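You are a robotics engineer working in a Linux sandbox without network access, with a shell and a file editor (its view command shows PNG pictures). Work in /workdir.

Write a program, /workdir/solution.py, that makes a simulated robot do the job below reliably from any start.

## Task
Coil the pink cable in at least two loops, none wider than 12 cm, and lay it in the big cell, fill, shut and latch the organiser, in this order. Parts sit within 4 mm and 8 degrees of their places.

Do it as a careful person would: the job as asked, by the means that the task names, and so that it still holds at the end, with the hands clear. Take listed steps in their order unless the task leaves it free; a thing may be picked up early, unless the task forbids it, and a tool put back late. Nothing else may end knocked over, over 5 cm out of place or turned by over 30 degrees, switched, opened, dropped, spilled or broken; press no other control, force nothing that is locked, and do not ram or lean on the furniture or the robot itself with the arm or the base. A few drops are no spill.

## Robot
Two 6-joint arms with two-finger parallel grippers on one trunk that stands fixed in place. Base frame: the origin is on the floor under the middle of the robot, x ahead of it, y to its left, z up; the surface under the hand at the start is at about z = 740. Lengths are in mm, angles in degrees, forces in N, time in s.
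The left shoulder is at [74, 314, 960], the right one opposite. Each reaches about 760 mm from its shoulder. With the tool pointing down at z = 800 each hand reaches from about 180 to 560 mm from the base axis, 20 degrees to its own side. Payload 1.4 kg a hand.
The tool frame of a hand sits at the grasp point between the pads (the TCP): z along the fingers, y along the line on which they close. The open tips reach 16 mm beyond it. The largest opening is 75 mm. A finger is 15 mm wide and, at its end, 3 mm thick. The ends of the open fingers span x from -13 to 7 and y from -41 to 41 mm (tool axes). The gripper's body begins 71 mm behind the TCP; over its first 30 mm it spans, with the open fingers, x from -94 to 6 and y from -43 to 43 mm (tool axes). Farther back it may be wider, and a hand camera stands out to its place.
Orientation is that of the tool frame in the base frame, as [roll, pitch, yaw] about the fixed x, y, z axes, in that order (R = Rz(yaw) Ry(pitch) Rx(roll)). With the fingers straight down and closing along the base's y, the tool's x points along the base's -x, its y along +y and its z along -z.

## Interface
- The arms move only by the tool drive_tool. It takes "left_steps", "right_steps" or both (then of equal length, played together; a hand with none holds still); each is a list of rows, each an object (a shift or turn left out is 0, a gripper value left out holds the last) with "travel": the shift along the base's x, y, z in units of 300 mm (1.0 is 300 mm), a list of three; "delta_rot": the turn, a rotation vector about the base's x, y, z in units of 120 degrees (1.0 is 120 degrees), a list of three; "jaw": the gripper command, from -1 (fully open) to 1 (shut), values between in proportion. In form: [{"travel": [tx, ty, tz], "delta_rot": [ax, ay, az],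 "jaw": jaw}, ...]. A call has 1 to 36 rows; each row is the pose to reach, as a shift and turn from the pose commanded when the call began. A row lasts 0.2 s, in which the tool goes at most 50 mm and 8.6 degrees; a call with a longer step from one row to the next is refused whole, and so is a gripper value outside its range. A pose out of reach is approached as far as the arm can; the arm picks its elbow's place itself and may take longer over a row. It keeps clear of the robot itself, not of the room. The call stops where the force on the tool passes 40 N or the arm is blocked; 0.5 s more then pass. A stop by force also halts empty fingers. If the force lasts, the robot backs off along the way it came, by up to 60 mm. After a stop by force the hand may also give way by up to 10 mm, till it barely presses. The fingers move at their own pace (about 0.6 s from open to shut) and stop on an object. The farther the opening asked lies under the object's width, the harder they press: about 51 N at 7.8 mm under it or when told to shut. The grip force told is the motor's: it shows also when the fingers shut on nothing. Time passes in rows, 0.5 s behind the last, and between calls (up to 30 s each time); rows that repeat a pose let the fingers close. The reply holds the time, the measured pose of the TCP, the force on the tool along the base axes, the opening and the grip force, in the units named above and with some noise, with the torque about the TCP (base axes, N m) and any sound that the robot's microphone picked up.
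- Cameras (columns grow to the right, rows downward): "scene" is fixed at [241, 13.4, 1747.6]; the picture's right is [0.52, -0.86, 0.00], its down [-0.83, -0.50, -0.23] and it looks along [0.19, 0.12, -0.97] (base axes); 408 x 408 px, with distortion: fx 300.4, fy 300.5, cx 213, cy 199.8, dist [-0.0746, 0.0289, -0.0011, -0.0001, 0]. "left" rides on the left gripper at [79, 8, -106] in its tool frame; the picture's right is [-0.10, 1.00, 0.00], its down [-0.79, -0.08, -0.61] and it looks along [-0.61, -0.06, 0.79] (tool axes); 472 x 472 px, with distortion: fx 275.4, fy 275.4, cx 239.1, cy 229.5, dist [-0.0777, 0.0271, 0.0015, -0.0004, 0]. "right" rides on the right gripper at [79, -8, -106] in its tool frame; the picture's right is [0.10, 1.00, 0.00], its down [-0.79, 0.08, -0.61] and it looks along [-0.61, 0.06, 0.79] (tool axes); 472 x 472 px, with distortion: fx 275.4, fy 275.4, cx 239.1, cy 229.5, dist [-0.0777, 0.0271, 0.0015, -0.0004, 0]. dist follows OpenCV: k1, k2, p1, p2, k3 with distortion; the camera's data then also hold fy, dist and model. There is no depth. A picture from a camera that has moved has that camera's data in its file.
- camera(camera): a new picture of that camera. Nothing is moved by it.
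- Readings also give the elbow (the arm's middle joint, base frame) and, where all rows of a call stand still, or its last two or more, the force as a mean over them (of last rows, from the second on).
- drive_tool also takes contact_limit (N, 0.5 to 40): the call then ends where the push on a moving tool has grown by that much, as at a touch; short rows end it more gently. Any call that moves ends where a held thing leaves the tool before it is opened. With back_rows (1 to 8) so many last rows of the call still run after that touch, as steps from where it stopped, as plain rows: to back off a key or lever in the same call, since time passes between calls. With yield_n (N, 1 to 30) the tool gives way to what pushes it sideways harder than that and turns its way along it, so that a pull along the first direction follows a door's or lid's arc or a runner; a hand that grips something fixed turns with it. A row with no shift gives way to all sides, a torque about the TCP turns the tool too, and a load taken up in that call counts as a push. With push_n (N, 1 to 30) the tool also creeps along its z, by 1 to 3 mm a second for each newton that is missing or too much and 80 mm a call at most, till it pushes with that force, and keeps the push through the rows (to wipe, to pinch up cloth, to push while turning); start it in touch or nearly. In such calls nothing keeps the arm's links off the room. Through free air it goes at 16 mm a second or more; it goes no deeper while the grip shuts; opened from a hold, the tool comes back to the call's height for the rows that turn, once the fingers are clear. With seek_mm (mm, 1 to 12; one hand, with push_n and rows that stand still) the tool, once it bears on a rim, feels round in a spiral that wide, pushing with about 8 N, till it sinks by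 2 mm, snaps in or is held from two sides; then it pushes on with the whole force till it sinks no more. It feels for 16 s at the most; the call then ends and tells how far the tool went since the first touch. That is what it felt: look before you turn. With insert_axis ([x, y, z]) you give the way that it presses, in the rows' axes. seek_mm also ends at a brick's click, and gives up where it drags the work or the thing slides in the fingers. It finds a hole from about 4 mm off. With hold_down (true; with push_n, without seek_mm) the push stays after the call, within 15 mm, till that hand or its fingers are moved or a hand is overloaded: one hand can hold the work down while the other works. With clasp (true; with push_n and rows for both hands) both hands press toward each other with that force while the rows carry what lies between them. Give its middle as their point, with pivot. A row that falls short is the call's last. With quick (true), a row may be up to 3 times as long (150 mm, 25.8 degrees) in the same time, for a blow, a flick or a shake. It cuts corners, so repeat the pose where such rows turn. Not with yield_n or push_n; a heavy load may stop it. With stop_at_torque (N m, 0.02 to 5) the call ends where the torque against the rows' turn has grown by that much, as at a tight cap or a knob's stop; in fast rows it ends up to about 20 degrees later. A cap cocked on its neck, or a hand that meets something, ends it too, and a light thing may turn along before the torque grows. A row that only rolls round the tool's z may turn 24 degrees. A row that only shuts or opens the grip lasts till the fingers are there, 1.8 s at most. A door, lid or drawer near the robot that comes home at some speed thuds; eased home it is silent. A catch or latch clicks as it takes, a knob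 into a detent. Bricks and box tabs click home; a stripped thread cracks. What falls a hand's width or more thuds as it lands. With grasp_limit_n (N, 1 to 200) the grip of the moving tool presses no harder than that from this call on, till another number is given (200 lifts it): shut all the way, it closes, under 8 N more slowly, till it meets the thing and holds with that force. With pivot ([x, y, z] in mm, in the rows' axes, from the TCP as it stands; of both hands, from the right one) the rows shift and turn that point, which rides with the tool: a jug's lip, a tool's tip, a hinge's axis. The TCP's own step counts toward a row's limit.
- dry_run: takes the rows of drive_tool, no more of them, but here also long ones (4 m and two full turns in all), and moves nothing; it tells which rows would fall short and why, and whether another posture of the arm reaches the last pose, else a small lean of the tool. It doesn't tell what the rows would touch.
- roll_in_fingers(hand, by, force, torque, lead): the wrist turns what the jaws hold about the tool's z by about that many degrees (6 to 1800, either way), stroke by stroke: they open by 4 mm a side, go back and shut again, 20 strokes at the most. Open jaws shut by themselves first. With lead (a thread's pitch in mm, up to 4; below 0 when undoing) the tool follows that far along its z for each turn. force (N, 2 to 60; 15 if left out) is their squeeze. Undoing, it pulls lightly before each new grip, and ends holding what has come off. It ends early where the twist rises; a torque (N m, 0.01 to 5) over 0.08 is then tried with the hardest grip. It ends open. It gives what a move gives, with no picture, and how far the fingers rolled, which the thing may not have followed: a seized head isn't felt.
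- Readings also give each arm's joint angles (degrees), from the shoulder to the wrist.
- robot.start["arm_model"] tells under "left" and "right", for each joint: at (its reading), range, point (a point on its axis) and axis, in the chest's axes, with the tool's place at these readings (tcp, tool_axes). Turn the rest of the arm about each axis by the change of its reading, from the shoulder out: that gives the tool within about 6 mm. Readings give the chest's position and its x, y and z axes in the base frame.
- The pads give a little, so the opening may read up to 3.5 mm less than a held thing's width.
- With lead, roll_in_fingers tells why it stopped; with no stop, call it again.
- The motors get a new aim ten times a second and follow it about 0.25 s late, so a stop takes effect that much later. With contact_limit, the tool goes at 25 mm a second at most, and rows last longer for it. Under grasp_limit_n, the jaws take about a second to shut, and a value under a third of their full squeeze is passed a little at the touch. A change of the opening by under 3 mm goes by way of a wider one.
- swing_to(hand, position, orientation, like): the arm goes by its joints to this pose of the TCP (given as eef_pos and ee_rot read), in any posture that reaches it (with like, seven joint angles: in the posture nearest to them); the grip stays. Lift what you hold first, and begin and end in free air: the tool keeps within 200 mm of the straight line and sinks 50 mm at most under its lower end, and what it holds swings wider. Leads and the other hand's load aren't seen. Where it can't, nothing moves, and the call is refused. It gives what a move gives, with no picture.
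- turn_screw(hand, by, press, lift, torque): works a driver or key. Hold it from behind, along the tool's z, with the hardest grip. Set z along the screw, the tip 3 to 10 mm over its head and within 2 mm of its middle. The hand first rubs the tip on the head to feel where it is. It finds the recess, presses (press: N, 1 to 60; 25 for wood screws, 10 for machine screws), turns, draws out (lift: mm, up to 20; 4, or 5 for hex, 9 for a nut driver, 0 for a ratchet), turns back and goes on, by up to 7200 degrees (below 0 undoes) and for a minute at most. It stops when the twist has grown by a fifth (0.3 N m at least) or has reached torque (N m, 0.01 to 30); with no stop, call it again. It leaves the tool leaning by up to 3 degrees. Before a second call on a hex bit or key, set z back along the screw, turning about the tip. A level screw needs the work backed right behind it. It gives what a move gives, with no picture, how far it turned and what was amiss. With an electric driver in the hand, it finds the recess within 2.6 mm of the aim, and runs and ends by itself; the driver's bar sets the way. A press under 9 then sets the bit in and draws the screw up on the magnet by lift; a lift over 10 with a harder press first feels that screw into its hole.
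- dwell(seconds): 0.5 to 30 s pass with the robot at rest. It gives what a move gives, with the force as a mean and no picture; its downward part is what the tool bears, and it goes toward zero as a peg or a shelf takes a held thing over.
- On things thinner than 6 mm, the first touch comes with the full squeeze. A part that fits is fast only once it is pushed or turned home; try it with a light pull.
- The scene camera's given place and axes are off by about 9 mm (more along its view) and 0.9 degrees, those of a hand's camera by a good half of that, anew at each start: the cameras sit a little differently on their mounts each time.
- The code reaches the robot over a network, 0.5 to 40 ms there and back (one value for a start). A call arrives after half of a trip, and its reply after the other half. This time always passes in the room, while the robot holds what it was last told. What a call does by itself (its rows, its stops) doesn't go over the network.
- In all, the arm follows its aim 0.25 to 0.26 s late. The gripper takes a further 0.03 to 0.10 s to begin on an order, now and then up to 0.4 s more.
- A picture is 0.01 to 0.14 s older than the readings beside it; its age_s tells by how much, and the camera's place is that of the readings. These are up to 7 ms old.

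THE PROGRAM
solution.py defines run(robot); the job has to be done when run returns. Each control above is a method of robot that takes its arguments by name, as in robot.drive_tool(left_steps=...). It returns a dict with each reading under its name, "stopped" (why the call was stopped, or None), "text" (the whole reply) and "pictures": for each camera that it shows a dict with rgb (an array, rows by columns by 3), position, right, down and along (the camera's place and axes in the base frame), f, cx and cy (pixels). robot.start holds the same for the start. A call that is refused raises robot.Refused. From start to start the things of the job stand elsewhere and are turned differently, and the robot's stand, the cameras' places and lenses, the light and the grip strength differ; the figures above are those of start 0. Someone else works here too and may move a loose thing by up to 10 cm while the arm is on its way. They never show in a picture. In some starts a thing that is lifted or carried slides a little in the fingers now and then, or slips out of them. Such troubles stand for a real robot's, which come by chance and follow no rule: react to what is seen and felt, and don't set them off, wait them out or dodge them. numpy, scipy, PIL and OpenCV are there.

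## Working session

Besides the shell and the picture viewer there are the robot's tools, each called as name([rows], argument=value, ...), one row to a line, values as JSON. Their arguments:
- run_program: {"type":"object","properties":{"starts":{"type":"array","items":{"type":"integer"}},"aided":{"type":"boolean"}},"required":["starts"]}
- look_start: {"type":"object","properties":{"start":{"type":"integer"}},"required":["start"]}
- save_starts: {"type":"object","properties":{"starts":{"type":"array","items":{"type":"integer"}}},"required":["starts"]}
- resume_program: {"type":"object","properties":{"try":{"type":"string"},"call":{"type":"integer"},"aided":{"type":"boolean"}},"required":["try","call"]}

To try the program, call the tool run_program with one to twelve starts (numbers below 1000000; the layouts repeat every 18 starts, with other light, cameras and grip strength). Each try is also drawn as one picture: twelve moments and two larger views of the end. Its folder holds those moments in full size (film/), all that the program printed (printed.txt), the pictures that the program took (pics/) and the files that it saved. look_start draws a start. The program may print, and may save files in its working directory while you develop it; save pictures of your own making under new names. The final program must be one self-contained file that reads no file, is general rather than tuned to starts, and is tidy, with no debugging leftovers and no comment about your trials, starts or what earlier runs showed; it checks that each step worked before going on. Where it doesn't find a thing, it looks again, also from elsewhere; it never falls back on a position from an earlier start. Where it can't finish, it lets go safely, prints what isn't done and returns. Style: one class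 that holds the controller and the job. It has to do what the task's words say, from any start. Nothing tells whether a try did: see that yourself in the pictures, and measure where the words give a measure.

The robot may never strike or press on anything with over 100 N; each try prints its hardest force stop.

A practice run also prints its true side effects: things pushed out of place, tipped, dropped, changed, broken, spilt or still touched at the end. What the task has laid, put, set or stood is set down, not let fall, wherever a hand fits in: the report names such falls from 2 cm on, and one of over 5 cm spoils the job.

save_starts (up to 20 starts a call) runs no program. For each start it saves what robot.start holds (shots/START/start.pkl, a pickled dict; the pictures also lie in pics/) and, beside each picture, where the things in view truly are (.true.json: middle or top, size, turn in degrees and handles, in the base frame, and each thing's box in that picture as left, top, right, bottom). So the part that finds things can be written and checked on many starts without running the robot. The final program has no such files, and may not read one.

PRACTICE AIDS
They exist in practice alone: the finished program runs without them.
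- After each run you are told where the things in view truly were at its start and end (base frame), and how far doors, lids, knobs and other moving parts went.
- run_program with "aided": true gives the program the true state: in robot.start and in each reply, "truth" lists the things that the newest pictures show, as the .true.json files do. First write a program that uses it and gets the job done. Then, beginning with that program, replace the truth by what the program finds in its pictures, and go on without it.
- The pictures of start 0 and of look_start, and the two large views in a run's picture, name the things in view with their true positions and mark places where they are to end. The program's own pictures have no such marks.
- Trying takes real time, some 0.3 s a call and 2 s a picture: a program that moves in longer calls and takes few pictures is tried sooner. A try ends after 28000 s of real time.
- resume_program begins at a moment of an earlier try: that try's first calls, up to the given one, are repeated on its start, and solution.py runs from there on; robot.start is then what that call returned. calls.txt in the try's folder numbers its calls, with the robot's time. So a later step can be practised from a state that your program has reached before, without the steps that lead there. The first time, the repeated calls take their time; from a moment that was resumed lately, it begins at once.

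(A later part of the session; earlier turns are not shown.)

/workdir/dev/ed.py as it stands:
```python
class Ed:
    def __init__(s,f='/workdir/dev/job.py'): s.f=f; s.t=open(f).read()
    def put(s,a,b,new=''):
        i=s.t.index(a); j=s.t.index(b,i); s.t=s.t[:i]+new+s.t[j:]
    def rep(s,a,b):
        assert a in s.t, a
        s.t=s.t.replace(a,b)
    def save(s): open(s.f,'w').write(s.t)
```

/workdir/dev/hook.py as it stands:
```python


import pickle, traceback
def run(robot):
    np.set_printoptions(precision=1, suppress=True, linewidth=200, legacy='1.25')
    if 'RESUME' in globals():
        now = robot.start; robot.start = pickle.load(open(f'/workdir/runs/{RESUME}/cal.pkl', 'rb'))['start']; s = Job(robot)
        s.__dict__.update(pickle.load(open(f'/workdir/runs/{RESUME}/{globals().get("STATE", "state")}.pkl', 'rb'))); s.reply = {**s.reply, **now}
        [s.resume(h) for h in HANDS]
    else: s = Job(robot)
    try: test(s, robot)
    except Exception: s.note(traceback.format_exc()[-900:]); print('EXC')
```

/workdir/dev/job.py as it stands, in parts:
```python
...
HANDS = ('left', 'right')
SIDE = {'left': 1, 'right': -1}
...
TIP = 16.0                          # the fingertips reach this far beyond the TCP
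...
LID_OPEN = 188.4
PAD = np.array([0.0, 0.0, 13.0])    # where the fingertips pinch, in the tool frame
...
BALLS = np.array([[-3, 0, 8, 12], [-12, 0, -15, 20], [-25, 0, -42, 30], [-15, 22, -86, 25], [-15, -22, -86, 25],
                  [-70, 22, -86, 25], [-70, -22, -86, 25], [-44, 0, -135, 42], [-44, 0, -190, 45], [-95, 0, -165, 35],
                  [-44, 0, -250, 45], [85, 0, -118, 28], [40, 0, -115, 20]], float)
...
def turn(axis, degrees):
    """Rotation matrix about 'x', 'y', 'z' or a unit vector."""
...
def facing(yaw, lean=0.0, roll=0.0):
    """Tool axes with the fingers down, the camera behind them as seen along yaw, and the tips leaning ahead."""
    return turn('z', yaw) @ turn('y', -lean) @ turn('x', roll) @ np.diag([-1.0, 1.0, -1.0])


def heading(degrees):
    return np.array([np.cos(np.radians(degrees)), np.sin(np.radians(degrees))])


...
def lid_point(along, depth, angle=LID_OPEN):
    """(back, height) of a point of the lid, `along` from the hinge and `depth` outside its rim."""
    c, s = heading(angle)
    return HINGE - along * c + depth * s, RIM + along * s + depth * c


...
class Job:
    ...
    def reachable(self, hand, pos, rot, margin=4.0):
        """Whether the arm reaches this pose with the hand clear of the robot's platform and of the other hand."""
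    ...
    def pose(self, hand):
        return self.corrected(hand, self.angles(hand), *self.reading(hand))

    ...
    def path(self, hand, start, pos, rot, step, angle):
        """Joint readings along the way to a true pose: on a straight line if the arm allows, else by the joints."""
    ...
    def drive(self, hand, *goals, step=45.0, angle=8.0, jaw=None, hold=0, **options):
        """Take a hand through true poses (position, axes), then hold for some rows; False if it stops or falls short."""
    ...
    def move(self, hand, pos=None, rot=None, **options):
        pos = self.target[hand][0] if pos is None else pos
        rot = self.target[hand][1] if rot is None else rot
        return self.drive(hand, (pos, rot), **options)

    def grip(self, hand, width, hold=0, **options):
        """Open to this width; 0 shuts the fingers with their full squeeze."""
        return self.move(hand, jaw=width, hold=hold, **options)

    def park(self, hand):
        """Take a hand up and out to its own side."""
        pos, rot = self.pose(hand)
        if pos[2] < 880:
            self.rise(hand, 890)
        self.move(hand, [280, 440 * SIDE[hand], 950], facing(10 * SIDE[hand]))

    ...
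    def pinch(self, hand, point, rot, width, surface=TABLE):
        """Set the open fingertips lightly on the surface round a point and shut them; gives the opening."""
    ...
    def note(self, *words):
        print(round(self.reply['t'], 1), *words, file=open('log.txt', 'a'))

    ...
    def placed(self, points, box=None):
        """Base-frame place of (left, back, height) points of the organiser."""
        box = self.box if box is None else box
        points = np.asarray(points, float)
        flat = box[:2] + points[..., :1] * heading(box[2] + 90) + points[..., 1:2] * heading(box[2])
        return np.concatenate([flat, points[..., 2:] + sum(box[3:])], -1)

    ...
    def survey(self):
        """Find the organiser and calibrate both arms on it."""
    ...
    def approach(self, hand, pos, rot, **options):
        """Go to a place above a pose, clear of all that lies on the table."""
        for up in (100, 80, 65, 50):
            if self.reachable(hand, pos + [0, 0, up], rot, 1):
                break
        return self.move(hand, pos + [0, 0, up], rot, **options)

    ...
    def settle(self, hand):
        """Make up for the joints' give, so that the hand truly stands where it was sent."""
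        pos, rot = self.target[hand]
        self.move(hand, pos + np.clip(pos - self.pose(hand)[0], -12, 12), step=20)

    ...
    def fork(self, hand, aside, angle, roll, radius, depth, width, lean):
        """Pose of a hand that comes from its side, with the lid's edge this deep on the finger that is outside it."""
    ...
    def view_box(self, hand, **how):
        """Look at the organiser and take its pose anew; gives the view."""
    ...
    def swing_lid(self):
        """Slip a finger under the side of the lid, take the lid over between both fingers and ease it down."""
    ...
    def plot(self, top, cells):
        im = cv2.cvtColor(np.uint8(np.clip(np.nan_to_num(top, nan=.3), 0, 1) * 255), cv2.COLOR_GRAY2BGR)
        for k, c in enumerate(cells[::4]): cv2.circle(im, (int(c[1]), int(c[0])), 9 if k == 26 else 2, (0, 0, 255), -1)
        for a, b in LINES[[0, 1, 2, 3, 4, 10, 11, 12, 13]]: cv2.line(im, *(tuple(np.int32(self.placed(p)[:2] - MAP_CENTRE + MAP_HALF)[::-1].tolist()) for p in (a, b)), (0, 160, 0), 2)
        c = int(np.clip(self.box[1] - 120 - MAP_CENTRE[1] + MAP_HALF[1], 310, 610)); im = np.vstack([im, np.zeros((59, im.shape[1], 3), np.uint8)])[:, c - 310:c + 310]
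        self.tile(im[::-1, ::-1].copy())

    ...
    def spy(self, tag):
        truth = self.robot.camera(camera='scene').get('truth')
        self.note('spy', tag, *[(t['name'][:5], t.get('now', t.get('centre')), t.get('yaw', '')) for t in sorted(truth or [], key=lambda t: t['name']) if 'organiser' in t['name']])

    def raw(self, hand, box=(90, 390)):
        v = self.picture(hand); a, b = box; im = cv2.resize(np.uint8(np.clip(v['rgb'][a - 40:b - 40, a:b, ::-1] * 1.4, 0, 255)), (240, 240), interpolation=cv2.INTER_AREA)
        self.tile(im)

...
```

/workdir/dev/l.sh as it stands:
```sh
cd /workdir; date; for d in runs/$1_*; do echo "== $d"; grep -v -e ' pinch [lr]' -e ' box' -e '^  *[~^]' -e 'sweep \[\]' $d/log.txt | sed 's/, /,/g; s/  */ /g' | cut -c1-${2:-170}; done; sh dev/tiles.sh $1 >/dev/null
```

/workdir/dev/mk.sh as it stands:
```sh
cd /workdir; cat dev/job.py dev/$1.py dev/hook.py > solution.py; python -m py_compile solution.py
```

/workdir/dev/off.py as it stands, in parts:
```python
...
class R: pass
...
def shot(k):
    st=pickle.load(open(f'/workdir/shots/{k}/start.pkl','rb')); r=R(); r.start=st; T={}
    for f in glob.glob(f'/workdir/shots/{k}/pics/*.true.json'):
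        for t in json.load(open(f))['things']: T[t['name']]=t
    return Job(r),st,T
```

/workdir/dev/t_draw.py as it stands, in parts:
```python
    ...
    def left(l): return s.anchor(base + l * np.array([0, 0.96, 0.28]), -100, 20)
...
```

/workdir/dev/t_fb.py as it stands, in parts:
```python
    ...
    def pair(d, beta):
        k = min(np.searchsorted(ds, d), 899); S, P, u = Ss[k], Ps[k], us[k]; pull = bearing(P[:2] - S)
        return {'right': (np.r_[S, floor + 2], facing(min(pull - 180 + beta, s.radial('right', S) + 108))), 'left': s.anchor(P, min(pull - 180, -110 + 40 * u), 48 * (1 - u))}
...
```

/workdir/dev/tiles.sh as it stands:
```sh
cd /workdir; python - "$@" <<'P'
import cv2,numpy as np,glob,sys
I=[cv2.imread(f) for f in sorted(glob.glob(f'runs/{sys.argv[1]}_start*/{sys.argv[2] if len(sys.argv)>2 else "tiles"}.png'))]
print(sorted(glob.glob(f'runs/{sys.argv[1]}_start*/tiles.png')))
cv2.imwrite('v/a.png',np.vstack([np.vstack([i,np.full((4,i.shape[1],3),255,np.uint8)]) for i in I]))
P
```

```bash
cd /workdir && sh dev/l.sh 054 130 | grep -v relocate
```

```text
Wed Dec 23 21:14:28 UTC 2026
== runs/054_start1
59.8 lid right 5 (0,68,58,30)
67.4 floor 3.1828939229568505 [-1.9 -1.8 2.8] [-2.9,-3.3,6.4]
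69.7 err [-3.1 -1.3 -0.1]
70.8 err [ 1.6 -0.1 1.1]
70.8 spy in ('guest',[307.0,48.0,754.0],-101.0) ('left ',88.0,'') ('organ',188.4,'') ('right',88.0,'')
72.9 spy 154 ('guest',[305.0,50.0,753.0],-102.0) ('left ',88.0,'') ('organ',162.3,'') ('right',88.0,'')
75.7 spy 100 ('guest',[294.0,65.0,753.0],-106.0) ('left ',88.0,'') ('organ',123.0,'') ('right',88.0,'')
77.0 spy 100 ('guest',[294.0,77.0,753.0],-106.0) ('left ',88.0,'') ('organ',119.6,'') ('right',88.0,'')
80.0 spy low ('guest',[261.0,137.0,753.0],-131.0) ('left ',88.0,'') ('organ',145.2,'') ('right',88.0,'')
81.7 spy out ('guest',[257.0,141.0,753.0],-131.0) ('left ',88.1,'') ('organ',188.4,'') ('right',88.1,'')
94.0 reach False [ 0.2 -0.2 -1. ]
98.4 short: 21 ["row 3 (row 3: the arm would meet the robot's body; short by 19.0 mm and 0.0 degrees)"]
99.2 short: 50 ["row 1 (row 1: the arm would meet the robot's body; short by 7.0 mm and 0.0 degrees)"]
99.2 err [ 2.7 -0.6 42.1] [-2.3,-0.1,0.9]
99.2 spy down ('guest',[257.0,141.0,753.0],-131.0) ('left ',88.1,'') ('organ',188.4,'') ('right',88.1,'')
100.1 short: 56 ["row 1 (row 1: the arm would meet the robot's body; short by 7.0 mm and 0.0 degrees)"]
100.1 err [ 2.6 -0.4 42. ] [0.2,-0.2,1.1]
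100.1 spy press ('guest',[257.0,141.0,753.0],-131.0) ('left ',88.1,'') ('organ',188.4,'') ('right',88.1,'')
101.1 52.0 0.1 [0.2,-0.9,0.8] []
101.1 spy 52 ('guest',[257.0,141.0,753.0],-131.0) ('left ',88.1,'') ('organ',188.4,'') ('right',88.1,'')
102.3 46.1 0.1 [0.6,-0.2,0.6] []
102.3 spy 46 ('guest',[257.0,141.0,753.0],-131.0) ('left ',88.1,'') ('organ',188.4,'') ('right',88.1,'')
103.4 40.0 0.1 [0.5,-0.3,0.5] []
103.4 spy 40 ('guest',[257.0,141.0,753.0],-131.0) ('left ',88.1,'') ('organ',188.4,'') ('right',88.1,'')
104.6 33.9 0.0 [0.7,-0.3,-0.1] []
104.6 spy 34 ('guest',[257.0,141.0,753.0],-131.0) ('left ',88.1,'') ('organ',188.4,'') ('right',88.1,'')
107.4 spy end ('guest',[257.0,141.0,753.0],-131.0) ('left ',88.1,'') ('organ',188.4,'') ('right',88.1,'')
115.7 reach False [ 0.2 -0.2 -1. ]
117.3 short: 15 ["row 4 (row 4: the arm would meet the robot's body; short by 12.0 mm and 6.0 degrees)"]
118.1 short: 51 ["row 1 (row 1: the arm would meet the robot's body; short by 4.0 mm and 0.0 degrees)"]
118.9 short: 78 ["row 1 (row 1: the arm would meet the robot's body; short by 4.0 mm and 0.0 degrees)"]
118.9 err [13.4 -1.7 73.8] [0.2,0.3,0.2]
118.9 spy down ('guest',[257.0,141.0,753.0],-131.0) ('left ',88.1,'') ('organ',188.4,'') ('right',88.1,'')
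119.8 short: 85 ["row 1 (row 1: the arm would meet the robot's body; short by 4.0 mm and 0.0 degrees)"]
119.8 err [13.3 -1.7 73.8] [0.1,0.3,0.5]
119.8 spy press ('guest',[257.0,141.0,753.0],-131.0) ('left ',88.1,'') ('organ',188.4,'') ('right',88.1,'')
120.8 51.8 0.2 [0.2,-1.4,0.7] []
120.8 spy 52 ('guest',[257.0,141.0,753.0],-131.0) ('left ',88.1,'') ('organ',188.4,'') ('right',88.1,'')
122.0 45.9 0.0 [-0.5,-0.8,1.0] []
122.0 spy 46 ('guest',[257.0,141.0,753.0],-131.0) ('left ',88.1,'') ('organ',188.4,'') ('right',88.1,'')
123.2 39.8 0.1 [-0.8,-0.8,0.3] []
123.2 spy 40 ('guest',[257.0,141.0,753.0],-131.0) ('left ',88.1,'') ('organ',188.4,'') ('right',88.1,'')
124.3 33.9 0.1 [0.0,-0.8,0.0] []
124.3 spy 34 ('guest',[257.0,141.0,753.0],-131.0) ('left ',88.1,'') ('organ',188.4,'') ('right',88.1,'')
127.1 short: 9 ["row 1 (row 1: the arm would meet the robot's body; short by 7.0 mm and 0.0 degrees)"]
127.1 spy end ('guest',[257.0,141.0,753.0],-131.0) ('left ',88.1,'') ('organ',188.4,'') ('right',88.1,'')
== runs/054_start11
56.7 lid left 5 (0,68,58,30)
64.1 floor 3.5716477098538917 [-1.6 -0.4 4.6] [-4.3,0.6,6.7]
66.4 err [-1.7 0.8 -0.1]
67.3 err [-3.7 -1.7 0.7]
67.3 spy in ('guest',[404.0,-7.0,754.0],-71.0) ('left ',88.0,'') ('organ',187.8,'') ('right',88.1,'')
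69.3 spy 154 ('guest',[405.0,-6.0,753.0],-72.0) ('organ',188.4,'') ('right',89.2,'')
72.0 spy 100 ('guest',[405.0,-6.0,753.0],-72.0) ('left ',88.0,'') ('organ',188.4,'') ('right',89.2,'')
73.3 spy 100 ('guest',[405.0,-6.0,753.0],-72.0) ('left ',88.0,'') ('organ',188.4,'') ('right',89.2,'')
76.5 spy low ('guest',[405.0,-6.0,753.0],-72.0) ('organ',188.4,'') ('right',89.2,'')
78.1 spy out ('guest',[405.0,-6.0,753.0],-72.0) ('organ',188.4,'') ('right',89.2,'')
84.6 reach True [ 0.2 0.1 -1. ]
89.6 err [-0.2 -2. 1.1] [0.3,0.2,0.6]
89.6 spy down ('guest',[405.0,-6.0,753.0],-72.0) ('organ',188.4,'') ('right',89.2,'')
90.7 err [-0.4 -2.2 -6.5] [-0.2,0.1,0.6]
90.7 spy press ('guest',[405.0,-6.0,753.0],-72.0) ('organ',188.4,'') ('right',89.2,'')
91.9 52.2 0.1 [0.3,0.4,1.0] []
91.9 spy 52 ('guest',[405.0,-6.0,753.0],-72.0) ('organ',188.4,'') ('right',89.2,'')
92.8 45.9 0.0 [0.0,0.5,1.1] []
92.8 spy 46 ('guest',[405.0,-6.0,753.0],-72.0) ('organ',188.4,'') ('right',89.2,'')
93.9 40.0 0.2 [-0.2,-0.3,1.2] []
93.9 spy 40 ('guest',[406.0,-6.0,753.0],-72.0) ('organ',188.4,'') ('right',89.0,'')
95.0 34.0 0.1 [-0.7,0.4,1.4] []
95.0 spy 34 ('guest',[409.0,-5.0,753.0],-72.0) ('organ',188.4,'') ('right',88.5,'')
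98.2 spy end ('guest',[409.0,-5.0,753.0],-72.0) ('organ',188.4,'') ('right',88.5,'')
104.6 reach True [ 0.2 0.1 -1. ]
110.2 err [-0.2 1.3 0.6] [0.4,-0.3,0.7]
110.2 spy down ('guest',[409.0,-5.0,753.0],-72.0) ('left ',88.0,'') ('organ',188.4,'')
111.4 err [-0.4 0.4 -6.7] [-0.5,0.2,1.5]
111.4 spy press ('guest',[409.0,-5.0,753.0],-72.0) ('left ',88.0,'') ('organ',188.4,'')
112.5 52.2 0.0 [0.4,0.5,0.6] []
112.5 spy 52 ('guest',[409.0,-5.0,753.0],-72.0) ('left ',88.0,'') ('organ',188.4,'')
113.4 45.9 0.0 [-0.5,0.3,0.4] []
113.4 spy 46 ('guest',[409.0,-4.0,753.0],-72.0) ('left ',88.0,'') ('organ',188.4,'')
114.5 40.0 0.1 [-0.3,0.3,0.3] []
114.5 spy 40 ('guest',[410.0,-4.0,753.0],-72.0) ('left ',88.0,'') ('organ',188.4,'')
115.7 34.0 0.0 [-0.3,0.1,0.6] []
115.7 spy 34 ('guest',[412.0,-3.0,753.0],-71.0) ('left ',88.0,'') ('organ',188.4,'')
118.7 spy end ('guest',[412.0,-3.0,753.0],-71.0) ('organ',188.4,'')
== runs/054_start13
53.4 lid right 5 (0,68,58,30)
60.8 floor 3.030205865572725 [-1.4 -1.7 3.8] [-2.4,-1.9,3.7]
63.1 err [-3.3 0.8 2.1]
64.1 err [0.9 0.2 0.4]
64.1 spy in ('guest',[366.0,136.0,754.0],-97.0) ('left ',88.0,'') ('organ',188.3,'') ('right',88.0,'')
66.1 spy 154 ('guest',[366.0,136.0,753.0],-97.0) ('left ',88.0,'') ('organ',188.4,'') ('right',88.0,'')
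69.1 spy 100 ('guest',[366.0,136.0,753.0],-97.0) ('left ',88.0,'') ('organ',188.4,'') ('right',88.0,'')
70.3 spy 100 ('guest',[366.0,136.0,753.0],-97.0) ('left ',88.0,'') ('organ',188.4,'') ('right',88.0,'')
73.3 spy low ('guest',[366.0,136.0,753.0],-97.0) ('left ',88.0,'') ('organ',188.4,'') ('right',88.0,'')
75.0 spy out ('guest',[366.0,136.0,753.0],-97.0) ('left ',88.0,'') ('organ',188.4,'') ('right',88.0,'')
84.9 reach True [ 0.2 -0. -1. ]
90.6 err [-0.8 -0. 0.7] [-0.2,0.2,0.3]
90.6 spy down ('guest',[366.0,136.0,753.0],-97.0) ('organ',188.4,'') ('right',88.0,'')
91.9 err [-1.7 0.8 -6. ] [0.0,-1.1,0.6]
91.9 spy press ('guest',[366.0,136.0,753.0],-97.0) ('organ',188.4,'') ('right',88.0,'')
93.0 52.1 0.0 [-0.1,-0.4,0.2] []
93.0 spy 52 ('guest',[366.0,136.0,753.0],-97.0) ('organ',188.4,'') ('right',88.0,'')
94.2 46.0 0.0 [-0.7,-0.2,0.1] []
94.2 spy 46 ('guest',[366.0,136.0,753.0],-97.0) ('organ',188.4,'') ('right',88.0,'')
95.6 39.9 0.0 [-0.1,-0.3,0.2] []
95.6 spy 40 ('guest',[370.0,135.0,753.0],-97.0) ('organ',188.4,'') ('right',88.0,'')
96.8 33.8 0.1 [-0.8,0.1,0.0] []
96.8 spy 34 ('guest',[372.0,135.0,753.0],-98.0) ('organ',188.4,'') ('right',88.0,'')
99.7 spy end ('guest',[372.0,135.0,753.0],-98.0) ('organ',188.4,'')
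107.0 reach True [ 0.2 -0. -1. ]
112.3 err [-0.1 1.9 0.7] [0.6,-0.2,0.9]
112.3 spy down ('guest',[372.0,135.0,753.0],-98.0) ('left ',88.0,'') ('organ',188.4,'')
113.5 err [-0.2 2. -6.7] [0.3,-1.4,1.1]
113.5 spy press ('guest',[372.0,135.0,753.0],-98.0) ('left ',88.0,'') ('organ',188.4,'')
114.7 52.1 0.1 [0.5,-0.1,0.4] []
114.7 spy 52 ('guest',[372.0,135.0,753.0],-98.0) ('left ',88.0,'') ('organ',188.4,'')
115.7 46.0 0.0 [-1.3,-1.8,1.2] []
115.7 spy 46 ('guest',[372.0,135.0,753.0],-98.0) ('left ',88.0,'') ('organ',188.4,'')
116.7 39.9 0.0 [-0.9,-2.5,-0.3] []
116.7 spy 40 ('guest',[375.0,135.0,753.0],-97.0) ('left ',88.0,'') ('organ',188.4,'')
117.7 33.8 0.0 [-1.2,-1.9,0.6] []
117.7 spy 34 ('guest',[377.0,135.0,753.0],-97.0) ('left ',88.0,'') ('organ',188.4,'')
120.7 spy end ('guest',[377.0,135.0,753.0],-97.0) ('organ',188.4,'')
== runs/054_start2
59.7 lid left 5 (0,68,58,30)
67.2 floor 2.1321454707025396 [3.8 2.4 2. ] [-0.9,1.1,3.3]
69.5 err [0.7 0.5 0.9]
70.5 err [-0. 1.7 0.6]
70.5 spy in ('guest',[374.0,36.0,753.0],-83.0) ('left ',88.0,'') ('organ',188.4,'') ('right',88.0,'')
72.5 spy 154 ('guest',[374.0,36.0,753.0],-83.0) ('left ',88.0,'') ('organ',162.5,'') ('right',88.0,'')
75.4 spy 100 ('guest',[362.0,21.0,753.0],-79.0) ('left ',88.0,'') ('organ',120.4,'') ('right',88.0,'')
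76.6 spy 100 ('guest',[359.0,8.0,753.0],-80.0) ('left ',88.0,'') ('organ',118.3,'') ('right',88.0,'')
79.6 spy low ('guest',[320.0,-44.0,753.0],-57.0) ('left ',88.0,'') ('organ',140.6,'') ('right',88.0,'')
81.2 spy out ('guest',[313.0,-49.0,753.0],-57.0) ('left ',88.1,'') ('organ',188.4,'') ('right',88.1,'')
88.4 reach True [ 0.2 0.1 -1. ]
93.0 err [-1.2 -1.3 1.2] [0.5,-0.5,0.7]
93.0 spy down ('guest',[313.0,-49.0,753.0],-57.0) ('left ',88.1,'') ('organ',188.4,'') ('right',88.1,'')
94.2 err [-1. -0. -6.4] [-0.4,-0.5,0.6]
94.2 spy press ('guest',[313.0,-49.0,753.0],-57.0) ('left ',88.1,'') ('organ',188.4,'') ('right',88.1,'')
95.2 52.0 0.0 [-1.1,0.5,0.5] []
95.2 spy 52 ('guest',[313.0,-49.0,753.0],-57.0) ('left ',88.1,'') ('organ',188.4,'') ('right',88.1,'')
96.4 46.1 0.1 [-0.5,0.6,1.1] []
96.4 spy 46 ('guest',[313.0,-49.0,753.0],-57.0) ('left ',88.1,'') ('organ',188.4,'') ('right',88.1,'')
97.5 40.0 0.1 [-0.2,-0.3,0.8] []
97.5 spy 40 ('guest',[313.0,-49.0,753.0],-57.0) ('left ',88.1,'') ('organ',188.4,'') ('right',88.1,'')
98.7 33.9 0.0 [0.1,0.8,-0.2] []
98.7 spy 34 ('guest',[316.0,-47.0,753.0],-57.0) ('left ',88.1,'') ('organ',188.4,'') ('right',88.1,'')
101.8 spy end ('guest',[316.0,-47.0,753.0],-57.0) ('left ',88.1,'') ('organ',188.4,'') ('right',88.1,'')
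108.0 reach True [ 0.2 0.1 -1. ]
114.1 err [-0.8 -0.2 -0.9] [1.1,-0.5,1.1]
114.1 spy down ('guest',[316.0,-47.0,753.0],-57.0) ('organ',188.4,'')
115.4 err [-1. -0.6 -8.8] [1.6,0.9,0.6]
115.4 spy press ('guest',[316.0,-47.0,753.0],-57.0) ('organ',188.4,'')
116.5 52.0 0.1 [-0.5,-0.6,1.8] []
116.5 spy 52 ('guest',[316.0,-47.0,753.0],-57.0) ('organ',188.4,'')
117.7 46.1 0.1 [-0.4,0.2,0.6] []
117.7 spy 46 ('guest',[316.0,-47.0,753.0],-57.0) ('organ',188.4,'')
118.7 40.0 0.0 [-0.3,1.2,0.7] []
118.7 spy 40 ('guest',[317.0,-46.0,753.0],-57.0) ('organ',188.4,'')
119.9 33.9 0.1 [0.4,0.4,0.1] []
119.9 spy 34 ('guest',[319.0,-45.0,753.0],-57.0) ('organ',188.4,'')
123.2 spy end ('guest',[319.0,-45.0,753.0],-57.0) ('organ',188.4,'')
```

View /workdir/v/a.png

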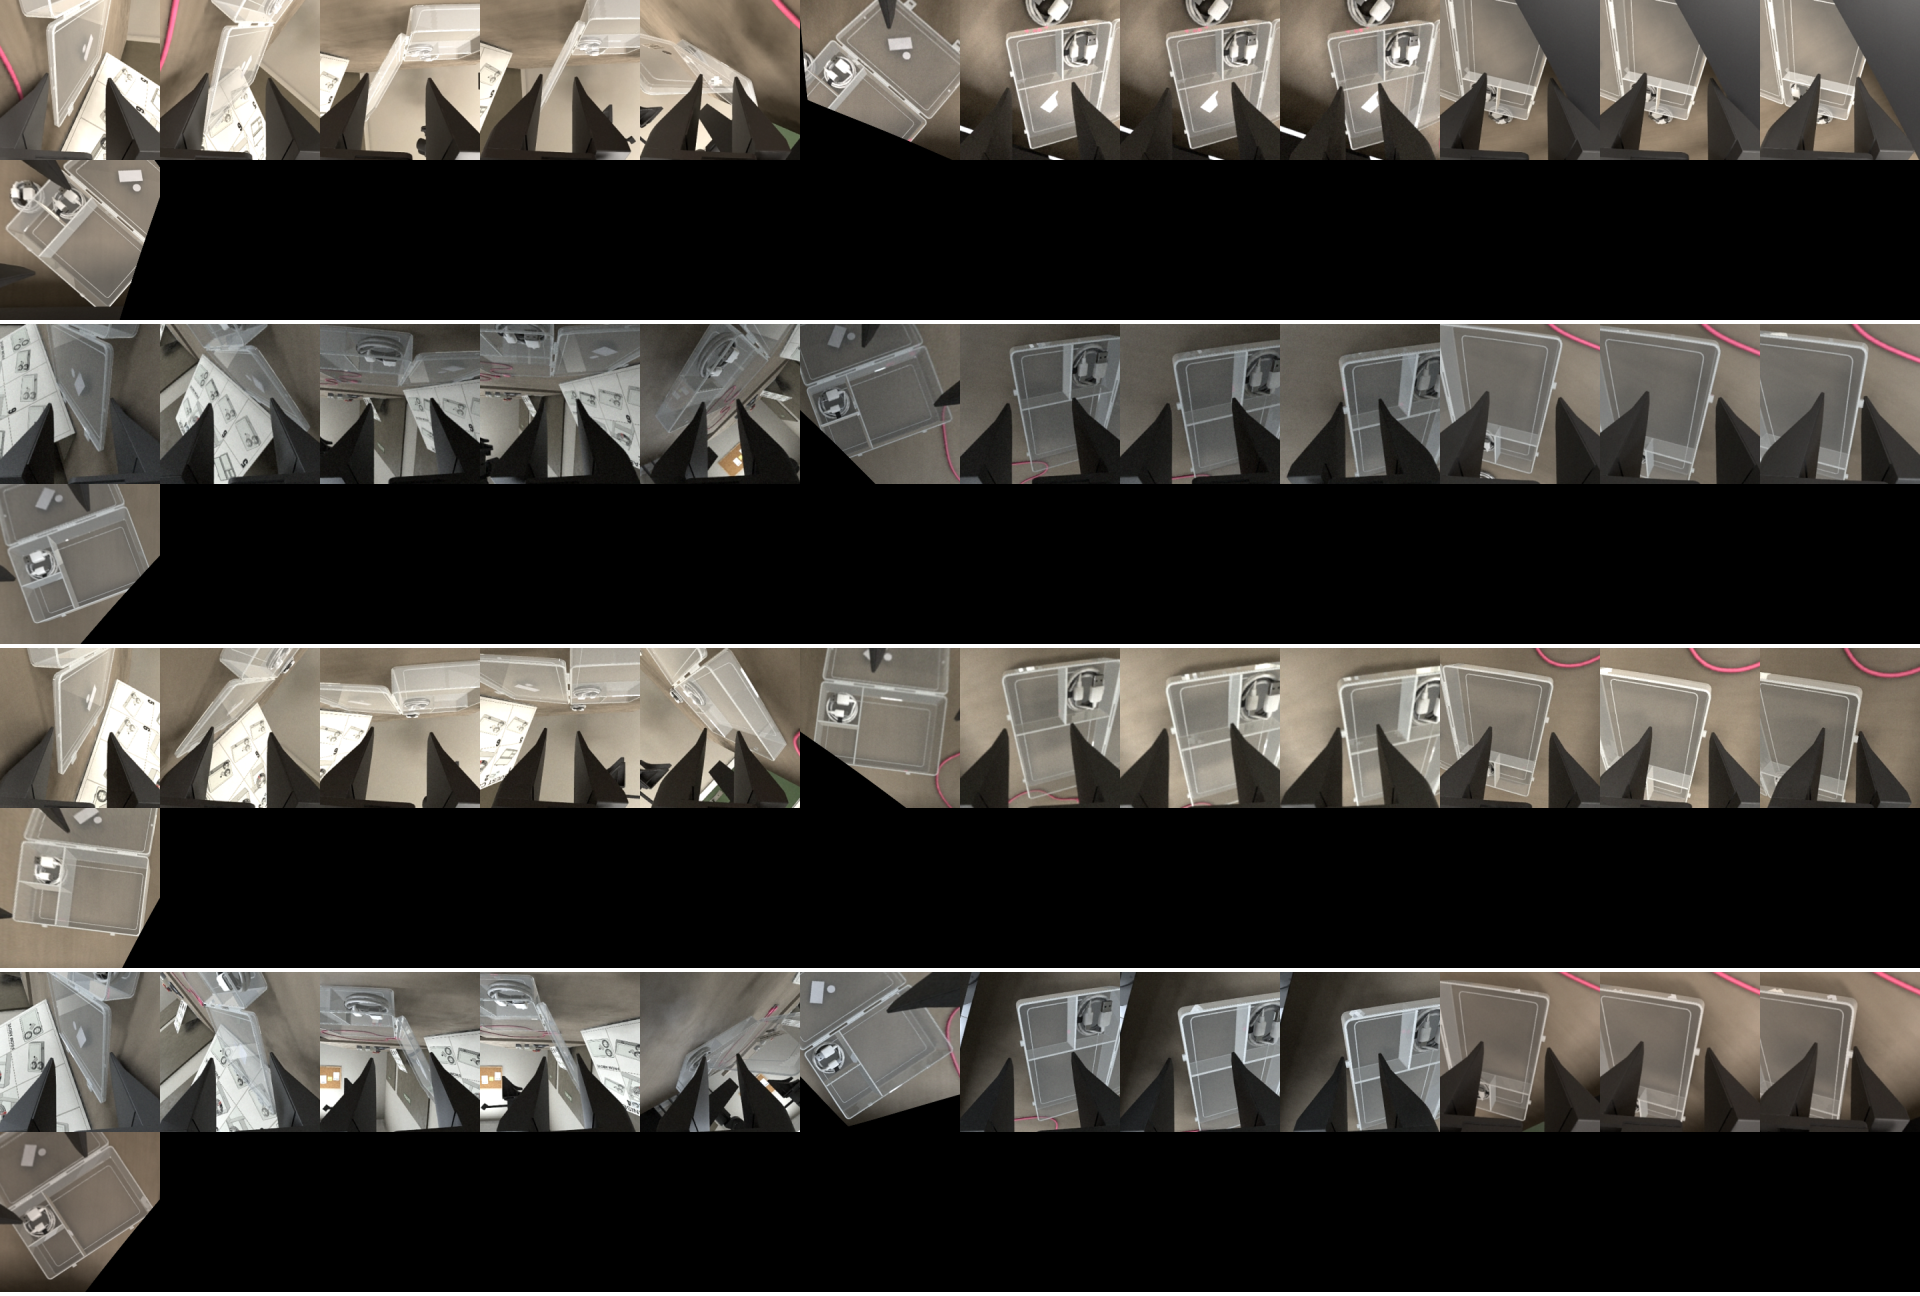

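```bash
cd /workdir
cat > /tmp/lid.py <<'E'
import sys,time; sys.path.insert(0,'/workdir/dev')
from off import *
s,st,T=shot(0)
L=[(398,95,9),(297,7,-14),(380,10,9),(263,22,-24),(330,-38,0),(256,-7,23),(321,-91,-10),(287,11,-28),(294,-9,1),(239,101,-34),(353,144,23),(417,-27,21),(290,122,35),(360,90,-10),(255,-89,-4),(259,32,-21),(275,-72,4),(304,34,4)]
s.pose=lambda h:(np.array([280,600*SIDE[h],1250.]),facing(0)); s.reading=s.pose
def onlid(box,angle,left,along,depth,rot0):
    rot=turn('z',box[2])@turn('y',angle-180)@rot0
    return s.placed([left,*lid_point(along,depth,angle)],box),rot
for k,b in enumerate(L):
    box=np.array(b,float); out=[]
    for hand in HANDS:
        sd=SIDE[hand]; A=[]
        for r,l in product((60,90),(-20,0,20)):
            P=[onlid(box,a,33.3+sd*100,r,3,facing(0,l)) for a in (188,170,150,135)]
            A.append(sum(np.cumprod([s.reachable(hand,p-R@PAD,R,6) for p,R in P])))
        B=[]
        for flip,lean in product((1,-1),(90,72,55)):
            R0=facing(0,0,0); R0=turn('z',sd*(lean-90))@turn('x',-sd*90)@facing(0 if flip>0 else 180)
            P=[onlid(box,a,33.3+sd*85,100,4,R0) for a in (150,135,110,85,60,40,22)]
            B.append(''.join('.#'[int(s.reachable(hand,p-R@PAD,R,6) and (p+BALLS[3:,:3]@R.T-BALLS[3:,3:]*[0,0,1])[:,2].min()>742)] for p,R in P))
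        out.append(''.join(map(str,A))+' '+' '.join(B))
    print('%2d'%k,' | '.join(out))
E
python /tmp/lid.py
```

```text
 0 044004 ....... ..####. ..###.. ....... ..##### ..####. | 000000 .####.. ..####. ...###. ....... .....## ....##.
 1 044004 ....... ....... ...###. ....... ...###. ..####. | 044044 ....... ####... #####.. ....... ....... .......
 2 044004 ....... ..###.. ..###.. ....... ..###.. ..####. | 004000 ....... ..####. ...###. ....... ..####. ..####.
 3 044004 ....... ....... ...#... ....... ...#### ...#### | 444444 ....... ####... ####... ....... ....... .......
 4 044004 ....... ..###.. ..###.. ....... ..###.. ..####. | 044004 ....... ..###.. ..###.. ....... ..####. ..####.
 5 422433 ....... ###.... ####... ....... ....... ....... | 044004 ....... ..####. ..###.. ....... ..##### ..####.
 6 004004 ....... ..####. ..####. ....... ..####. ..####. | 044044 ....... .####.. ..###.. ....... ..###.. .####..
 7 004004 ....... ....... ....... ....... ....### ...#### | 444444 ....... ####... #####.. ....... ....... .......
 8 044044 ....... .####.. ..###.. ....... ..###.. ..###.. | 044044 ....... .####.. ..###.. ....... ....... .####..
 9 044044 ....... ....... ....... ....... ....... ...#### | 421433 ....... ..#.... ###.... ....... ....... .......
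10 044044 ....... ..###.. ..###.. ....... ..####. ..###.. | 000000 ....#.. ...###. ...###. ....... ...#### ...####
11 044004 #...... #####.. .#####. ....... ....... ....... | 000000 ....... ....... ...#### ....... ....##. ...####
12 432443 ....... ###.... .##.... ....... ..#.... ###.... | 000000 ....... ...#### ...###. ....... ...#### ...####
13 004004 ....... ....... ...#... ....... ....### ...#### | 004004 ###.... #####.. .#####. ....... ....... .......
14 044044 ....... #####.. ..###.. ....... ....... .#..... | 444044 ....... .###... ..##... ....... ..####. .###...
15 044044 ....... ....... ...#... ....... ...#### ...###. | 444444 ....... ####... #####.. ....... ....... .......
16 044044 ....... ####... .####.. ....... ....... ....... | 044044 ....... ..###.. ..###.. ....... ..####. ..###..
17 044044 ....... ..###.. ..###.. ....... .#####. ..###.. | 004004 ###.... .####.. ..####. ....... ....... .......
```

```bash
cd /workdir && python - <<'E'
import sys; sys.path.insert(0,'dev')
from ed import Ed
e=Ed()
e.put("    def fork(self, hand, aside","    def view_box(",'''    def wall_grip(self, hand, radius, lean, angle=LID_OPEN, box=None):
        """Pose of a hand that pinches the lid's wall on its own side, with the lid at this angle."""
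        box = self.box if box is None else box
        rot = facing(box[2], lean + LID_OPEN - angle)
        return self.placed([33.3 + SIDE[hand] * 100, *lid_point(radius, 1, angle)], box) - rot @ PAD, rot

    def take_lid(self, hand, radius, lean):
        """Pinch the wall of the open lid; False if the fingers do not find it."""
        pos, rot = self.wall_grip(hand, radius, lean)
        level = self.level[hand]
        self.approach(hand, pos, rot, jaw=24)
        width = self.pinch(hand, pos + rot @ PAD, rot, 24, lid_point(radius, 6)[1])
        self.note('wall', width, self.pose(hand)[0] - pos, self.level[hand] - level)
        self.level[hand] = level
        return width < 6

    def prop(self, hand, angles, outside, radius=100.0, depth=30.0):
        """Poses in which the shut fingers, coming from their side, touch the lid's edge on its outside or inside."""
        for roll, lean in sorted(product((50, 40, 60), (0, 12, -12, 24, -24, 36)), key=lambda pair: abs(pair[0] - 50) + abs(pair[1])):
            rot = facing(self.box[2], lean, -SIDE[hand] * roll)
            poses = []
            for angle in angles:
                normal = np.r_[heading(self.box[2]) * np.sin(np.radians(angle)), np.cos(np.radians(angle))] * (1 if outside else -1)
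                edge = self.placed([33.3 + SIDE[hand] * 100, *lid_point(radius, 8 * outside, angle)])
                section = np.array([[x, y, 0] for x in (7, -9 - depth) for y in (-5, 5)]) @ rot.T
                section -= section @ np.r_[heading(self.box[2] + 90), 0][:, None] * rot[:, 2] / (rot[:2, 2] @ heading(self.box[2] + 90))
                poses.append((edge + (depth - TIP) * rot[:, 2] - (section @ normal).min() * normal, rot))
            if all(self.reachable(hand, *pose) for pose in poses):
                return poses
        return None

''')
e.put("    def swing_lid(self):","    def plot(self",'''    def swing_lid(self):
        """Raise the lid with the left hand, push it over with the right one, and ease it down with the left."""
        self.park('right')
        self.view_box('left')
        angles = np.arange(LID_OPEN, 125, -10)
        radius, lean = next(pair for pair in product((90, 75, 105), (5, 15, 25))
                            if all(self.reachable('left', *self.wall_grip('left', *pair, angle), 6) for angle in angles))
        self.note(radius, lean)
        self.take_lid('left', radius, lean); self.raw('left'); self.spy('wall')
        self.drive('left', *[self.wall_grip('left', radius, lean, angle) for angle in angles[1:]], step=15, angle=5)
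        self.settle('left'); self.raw('left'); self.spy(angles[-1])
        push = self.prop('right', (145, 132, 118, 105, 92, 80), True)
        out = np.r_[heading(self.box[2] - 90), 0]
        self.move('right', push[0][0] + 80 * out + [0, 0, 60], push[0][1], jaw=0)
        self.drive('right', (push[0][0] + 50 * out, push[0][1]), *push[:2], step=15); self.raw('right'); self.spy('prop')
        self.grip('left', 24, hold=1); self.spy('open')
        pos, rot = self.target['left']
        self.move('left', pos - 25 * rot[:, 2], step=10)
        self.move('left', pos - 50 * rot[:, 2] - 70 * out + [0, 0, 30], jaw=0); self.spy('away')
        catch = self.prop('left', (75, 60, 45, 30, 18), False)
        self.note('catch', catch is not None)
        if catch:
            self.move('left', catch[0][0] - 60 * out, catch[0][1])
            self.move('left', *catch[0], step=20)
        self.drive('right', *push[2:4], step=12); self.raw('right'); self.spy(105)
        self.drive('right', *push[4:], step=12); self.raw('right'); self.spy(80)
        self.move('right', push[-1][0] + 70 * out + [0, 0, 40])
        if catch:
            self.drive('left', *catch[1:], step=12); self.raw('left'); self.spy('low')
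            self.move('left', catch[-1][0] - 40 * out, step=10); self.spy('out')
        self.park('left'); self.park('right')

''')
e.put("        self.note('spy', tag","\n\n    def raw","        self.note('spy', tag, *[t.get('now') if 'now' in t else (*np.int32(t['centre'][:2]), int(t['yaw'])) for t in sorted(truth or [], key=lambda t: t['name']) if 'organiser' in t['name'] and t.get('now') != 88])")
e.save()
E
cat > dev/t_l3.py <<'E'

def test(s, robot):
    views = s.survey()
    pickle.dump(dict(views=views, error=s.error, box=s.box, start={k: v for k, v in robot.start.items() if k != 'pictures'}), open('cal.pkl', 'wb'))
    s.swing_lid()
    pickle.dump(dict(error=s.error, box=s.box, level=s.level), open('state.pkl', 'wb'))
E
sh dev/mk.sh t_l3
```

```text
(no output)
```

run_program(starts=[2,4,13], aided=true)

```text
start 2: the program ran to its end; ended at 94 s after 74 calls; force stops 0; side effects: none; picture: runs/055_start2/film.png
truly, at the start (base frame, mm): pink cable middle [352.0, -336.0, 742.0]; big cell top [382.0, 11.0, 742.0], turned -81.0 degrees; guest cable organiser middle [375.0, 43.0, 753.0], turned -81.0 degrees; strapped white cable middle [397.0, 115.0, 752.0], turned -81.0 degrees; strapped white cable middle [335.0, 274.0, 750.0], turned -89.0 degrees; organiser lid middle [505.0, 65.0, 751.0], turned to 188.4 degrees (shut 0.0, open 200.0); wide pink plug middle [490.0, -249.0, 744.0], turned -68.0 degrees; small pink plug middle [512.0, -305.0, 743.0], turned -68.0 degrees; leaflet middle [709.0, -5.0, 873.0], turned -105.0 degrees
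truly, at the end (base frame, mm): pink cable middle [352.0, -336.0, 742.0]; big cell top [369.0, 31.0, 742.0], turned -83.0 degrees; guest cable organiser middle [363.0, 64.0, 753.0], turned -83.0 degrees; strapped white cable middle [388.0, 135.0, 752.0], turned -82.0 degrees; small pink plug middle [512.0, -305.0, 743.0], turned -68.0 degrees; left organiser latch middle [402.0, 125.0, 905.0], turned to 88.0 degrees (shut 0.0, open 110.0); wide pink plug middle [490.0, -249.0, 744.0], turned -68.0 degrees; organiser lid middle [425.0, 72.0, 833.0], turned to 79.9 degrees (shut 0.0, open 200.0); right organiser latch middle [416.0, 14.0, 905.0], turned to 88.0 degrees (shut 0.0, open 110.0)
truly, parts that move: organiser lid turns from 0 (shut) to 200 (open) degrees: 188.4 at the start, 79.9 to 188.4 on the way, 79.9 at the end; left organiser latch turns from 0 (shut) to 110 (open) degrees: 88 at the start, 88 to 88 on the way, 88 at the end; right organiser latch turns from 0 (shut) to 110 (open) degrees: 88 at the start, 88 to 88 on the way, 88 at the end

start 4: the program ran to its end; ended at 92 s after 74 calls; force stops 0; side effects: none; picture: runs/055_start4/film.png
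truly, at the start (base frame, mm): pink cable middle [302.0, -409.0, 742.0]; big cell top [332.0, -38.0, 742.0], turned -90.0 degrees; guest cable organiser middle [330.0, -5.0, 753.0], turned -90.0 degrees; strapped white cable middle [363.0, 62.0, 752.0], turned -90.0 degrees; strapped white cable middle [431.0, 209.0, 750.0], turned 94.0 degrees; wide pink plug middle [448.0, -336.0, 744.0], turned -74.0 degrees; organiser lid middle [462.0, -4.0, 751.0], turned to 188.4 degrees (shut 0.0, open 200.0); small pink plug middle [464.0, -394.0, 743.0], turned -74.0 degrees; leaflet middle [710.0, -20.0, 873.0], turned -85.0 degrees
truly, at the end (base frame, mm): pink cable middle [302.0, -409.0, 742.0]; big cell top [318.0, -25.0, 742.0], turned -87.0 degrees; guest cable organiser middle [315.0, 8.0, 753.0], turned -87.0 degrees; strapped white cable middle [343.0, 77.0, 752.0], turned -86.0 degrees; strapped white cable middle [431.0, 209.0, 750.0], turned 94.0 degrees; small pink plug middle [464.0, -394.0, 743.0], turned -74.0 degrees; wide pink plug middle [448.0, -336.0, 744.0], turned -74.0 degrees; left organiser latch middle [240.0, 60.0, 770.0], turned to 88.0 degrees (shut 0.0, open 110.0); right organiser latch middle [246.0, -51.0, 770.0], turned to 88.0 degrees (shut 0.0, open 110.0)
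truly, parts that move: organiser lid turns from 0 (shut) to 200 (open) degrees: 188.4 at the start, -0 to 188.4 on the way, -0 at the end; left organiser latch turns from 0 (shut) to 110 (open) degrees: 88 at the start, 88 to 88 on the way, 88 at the end; right organiser latch turns from 0 (shut) to 110 (open) degrees: 88 at the start, 88 to 88 on the way, 88 at the end

start 13: the program ran to its end; ended at 88 s after 70 calls; force stops 0; side effects: none; picture: runs/055_start13/film.png
truly, at the start (base frame, mm): pink cable middle [277.0, -136.0, 742.0]; big cell top [363.0, 90.0, 742.0], turned -100.0 degrees; guest cable organiser middle [366.0, 123.0, 753.0], turned -100.0 degrees; strapped white cable middle [410.0, 183.0, 752.0], turned -100.0 degrees; strapped white cable middle [439.0, 411.0, 750.0], turned 117.0 degrees; small pink plug middle [364.0, -117.0, 743.0], turned -127.0 degrees; wide pink plug middle [401.0, -70.0, 744.0], turned -127.0 degrees; organiser lid middle [497.0, 101.0, 751.0], turned to 188.4 degrees (shut 0.0, open 200.0)
truly, at the end (base frame, mm): pink cable middle [277.0, -137.0, 742.0]; big cell top [352.0, 104.0, 742.0], turned -98.0 degrees; guest cable organiser middle [355.0, 138.0, 753.0], turned -98.0 degrees; strapped white cable middle [396.0, 201.0, 752.0], turned -97.0 degrees; strapped white cable middle [439.0, 411.0, 750.0], turned 117.0 degrees; left organiser latch middle [291.0, 203.0, 770.0], turned to 88.0 degrees (shut 0.0, open 110.0); organiser lid middle [356.0, 137.0, 773.0], turned to -0.0 degrees (shut 0.0, open 200.0); small pink plug middle [364.0, -117.0, 743.0], turned -127.0 degrees; right organiser latch middle [276.0, 91.0, 770.0], turned to 88.0 degrees (shut 0.0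, open 110.0); wide pink plug middle [402.0, -71.0, 744.0], turned -126.0 degrees
truly, parts that move: organiser lid turns from 0 (shut) to 200 (open) degrees: 188.4 at the start, -0 to 188.4 on the way, -0 at the end; right organiser latch turns from 0 (shut) to 110 (open) degrees: 88 at the start, 88 to 88 on the way, 88 at the end; left organiser latch turns from 0 (shut) to 110 (open) degrees: 88 at the start, 88 to 88 on the way, 88 at the end
```

```bash
cd /workdir && sh dev/l.sh 055 130 | grep -v relocate
```

```text
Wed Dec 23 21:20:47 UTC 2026
== runs/055_start13
50.0 90 5
56.8 wall 1.1 [ 1. -0.6 -0.7] 0.472632324786332
56.8 spy wall (365,120,-100) 188.4
61.2 spy 128.4 (366,121,-99) 131.3
66.7 spy prop (365,121,-100) 131.3
67.9 spy open (365,121,-100) 131.2
70.0 spy away (365,121,-100) 131.4
70.0 catch True
75.5 spy 105 (365,122,-99) 107.4
77.2 spy 80 (365,122,-99) 81.7
80.5 spy low (365,122,-99) 80.8
82.2 spy out (365,143,-102) 21.1
== runs/055_start2
56.8 90 5
63.8 wall 1.1 [ 0.7 -0.9 -0.8] 0.21010852670519853
63.8 spy wall (375,41,-81) 188.4
68.2 spy 128.4 (373,42,-81) 130.1
73.6 spy prop (373,42,-81) 130.1
74.8 spy open (373,42,-81) 130.1
76.9 spy away (372,42,-81) 130.3
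76.9 catch True
82.6 spy 105 (372,43,-80) 104.8
84.0 spy 80 (372,43,-81) 81.1
87.4 spy low (372,43,-81) 80.0
88.8 spy out (363,64,-83) 79.9
== runs/055_start4
55.7 90 5
62.6 wall 1.2 [ 0.5 -0.1 -1.4] -0.09050242924934082
62.6 spy wall (329,-6,-90) 188.4
67.1 spy 128.4 (330,-7,-90) 129.7
72.2 spy prop (330,-7,-90) 129.7
73.3 spy open (329,-6,-91) 129.9
75.3 spy away (329,-6,-90) 130.0
75.3 catch True
80.8 spy 105 (329,-5,-90) 105.4
82.4 spy 80 (329,-5,-91) 80.5
85.6 spy low (329,-6,-91) 78.1
87.0 spy out (325,17,-93) 42.7
```

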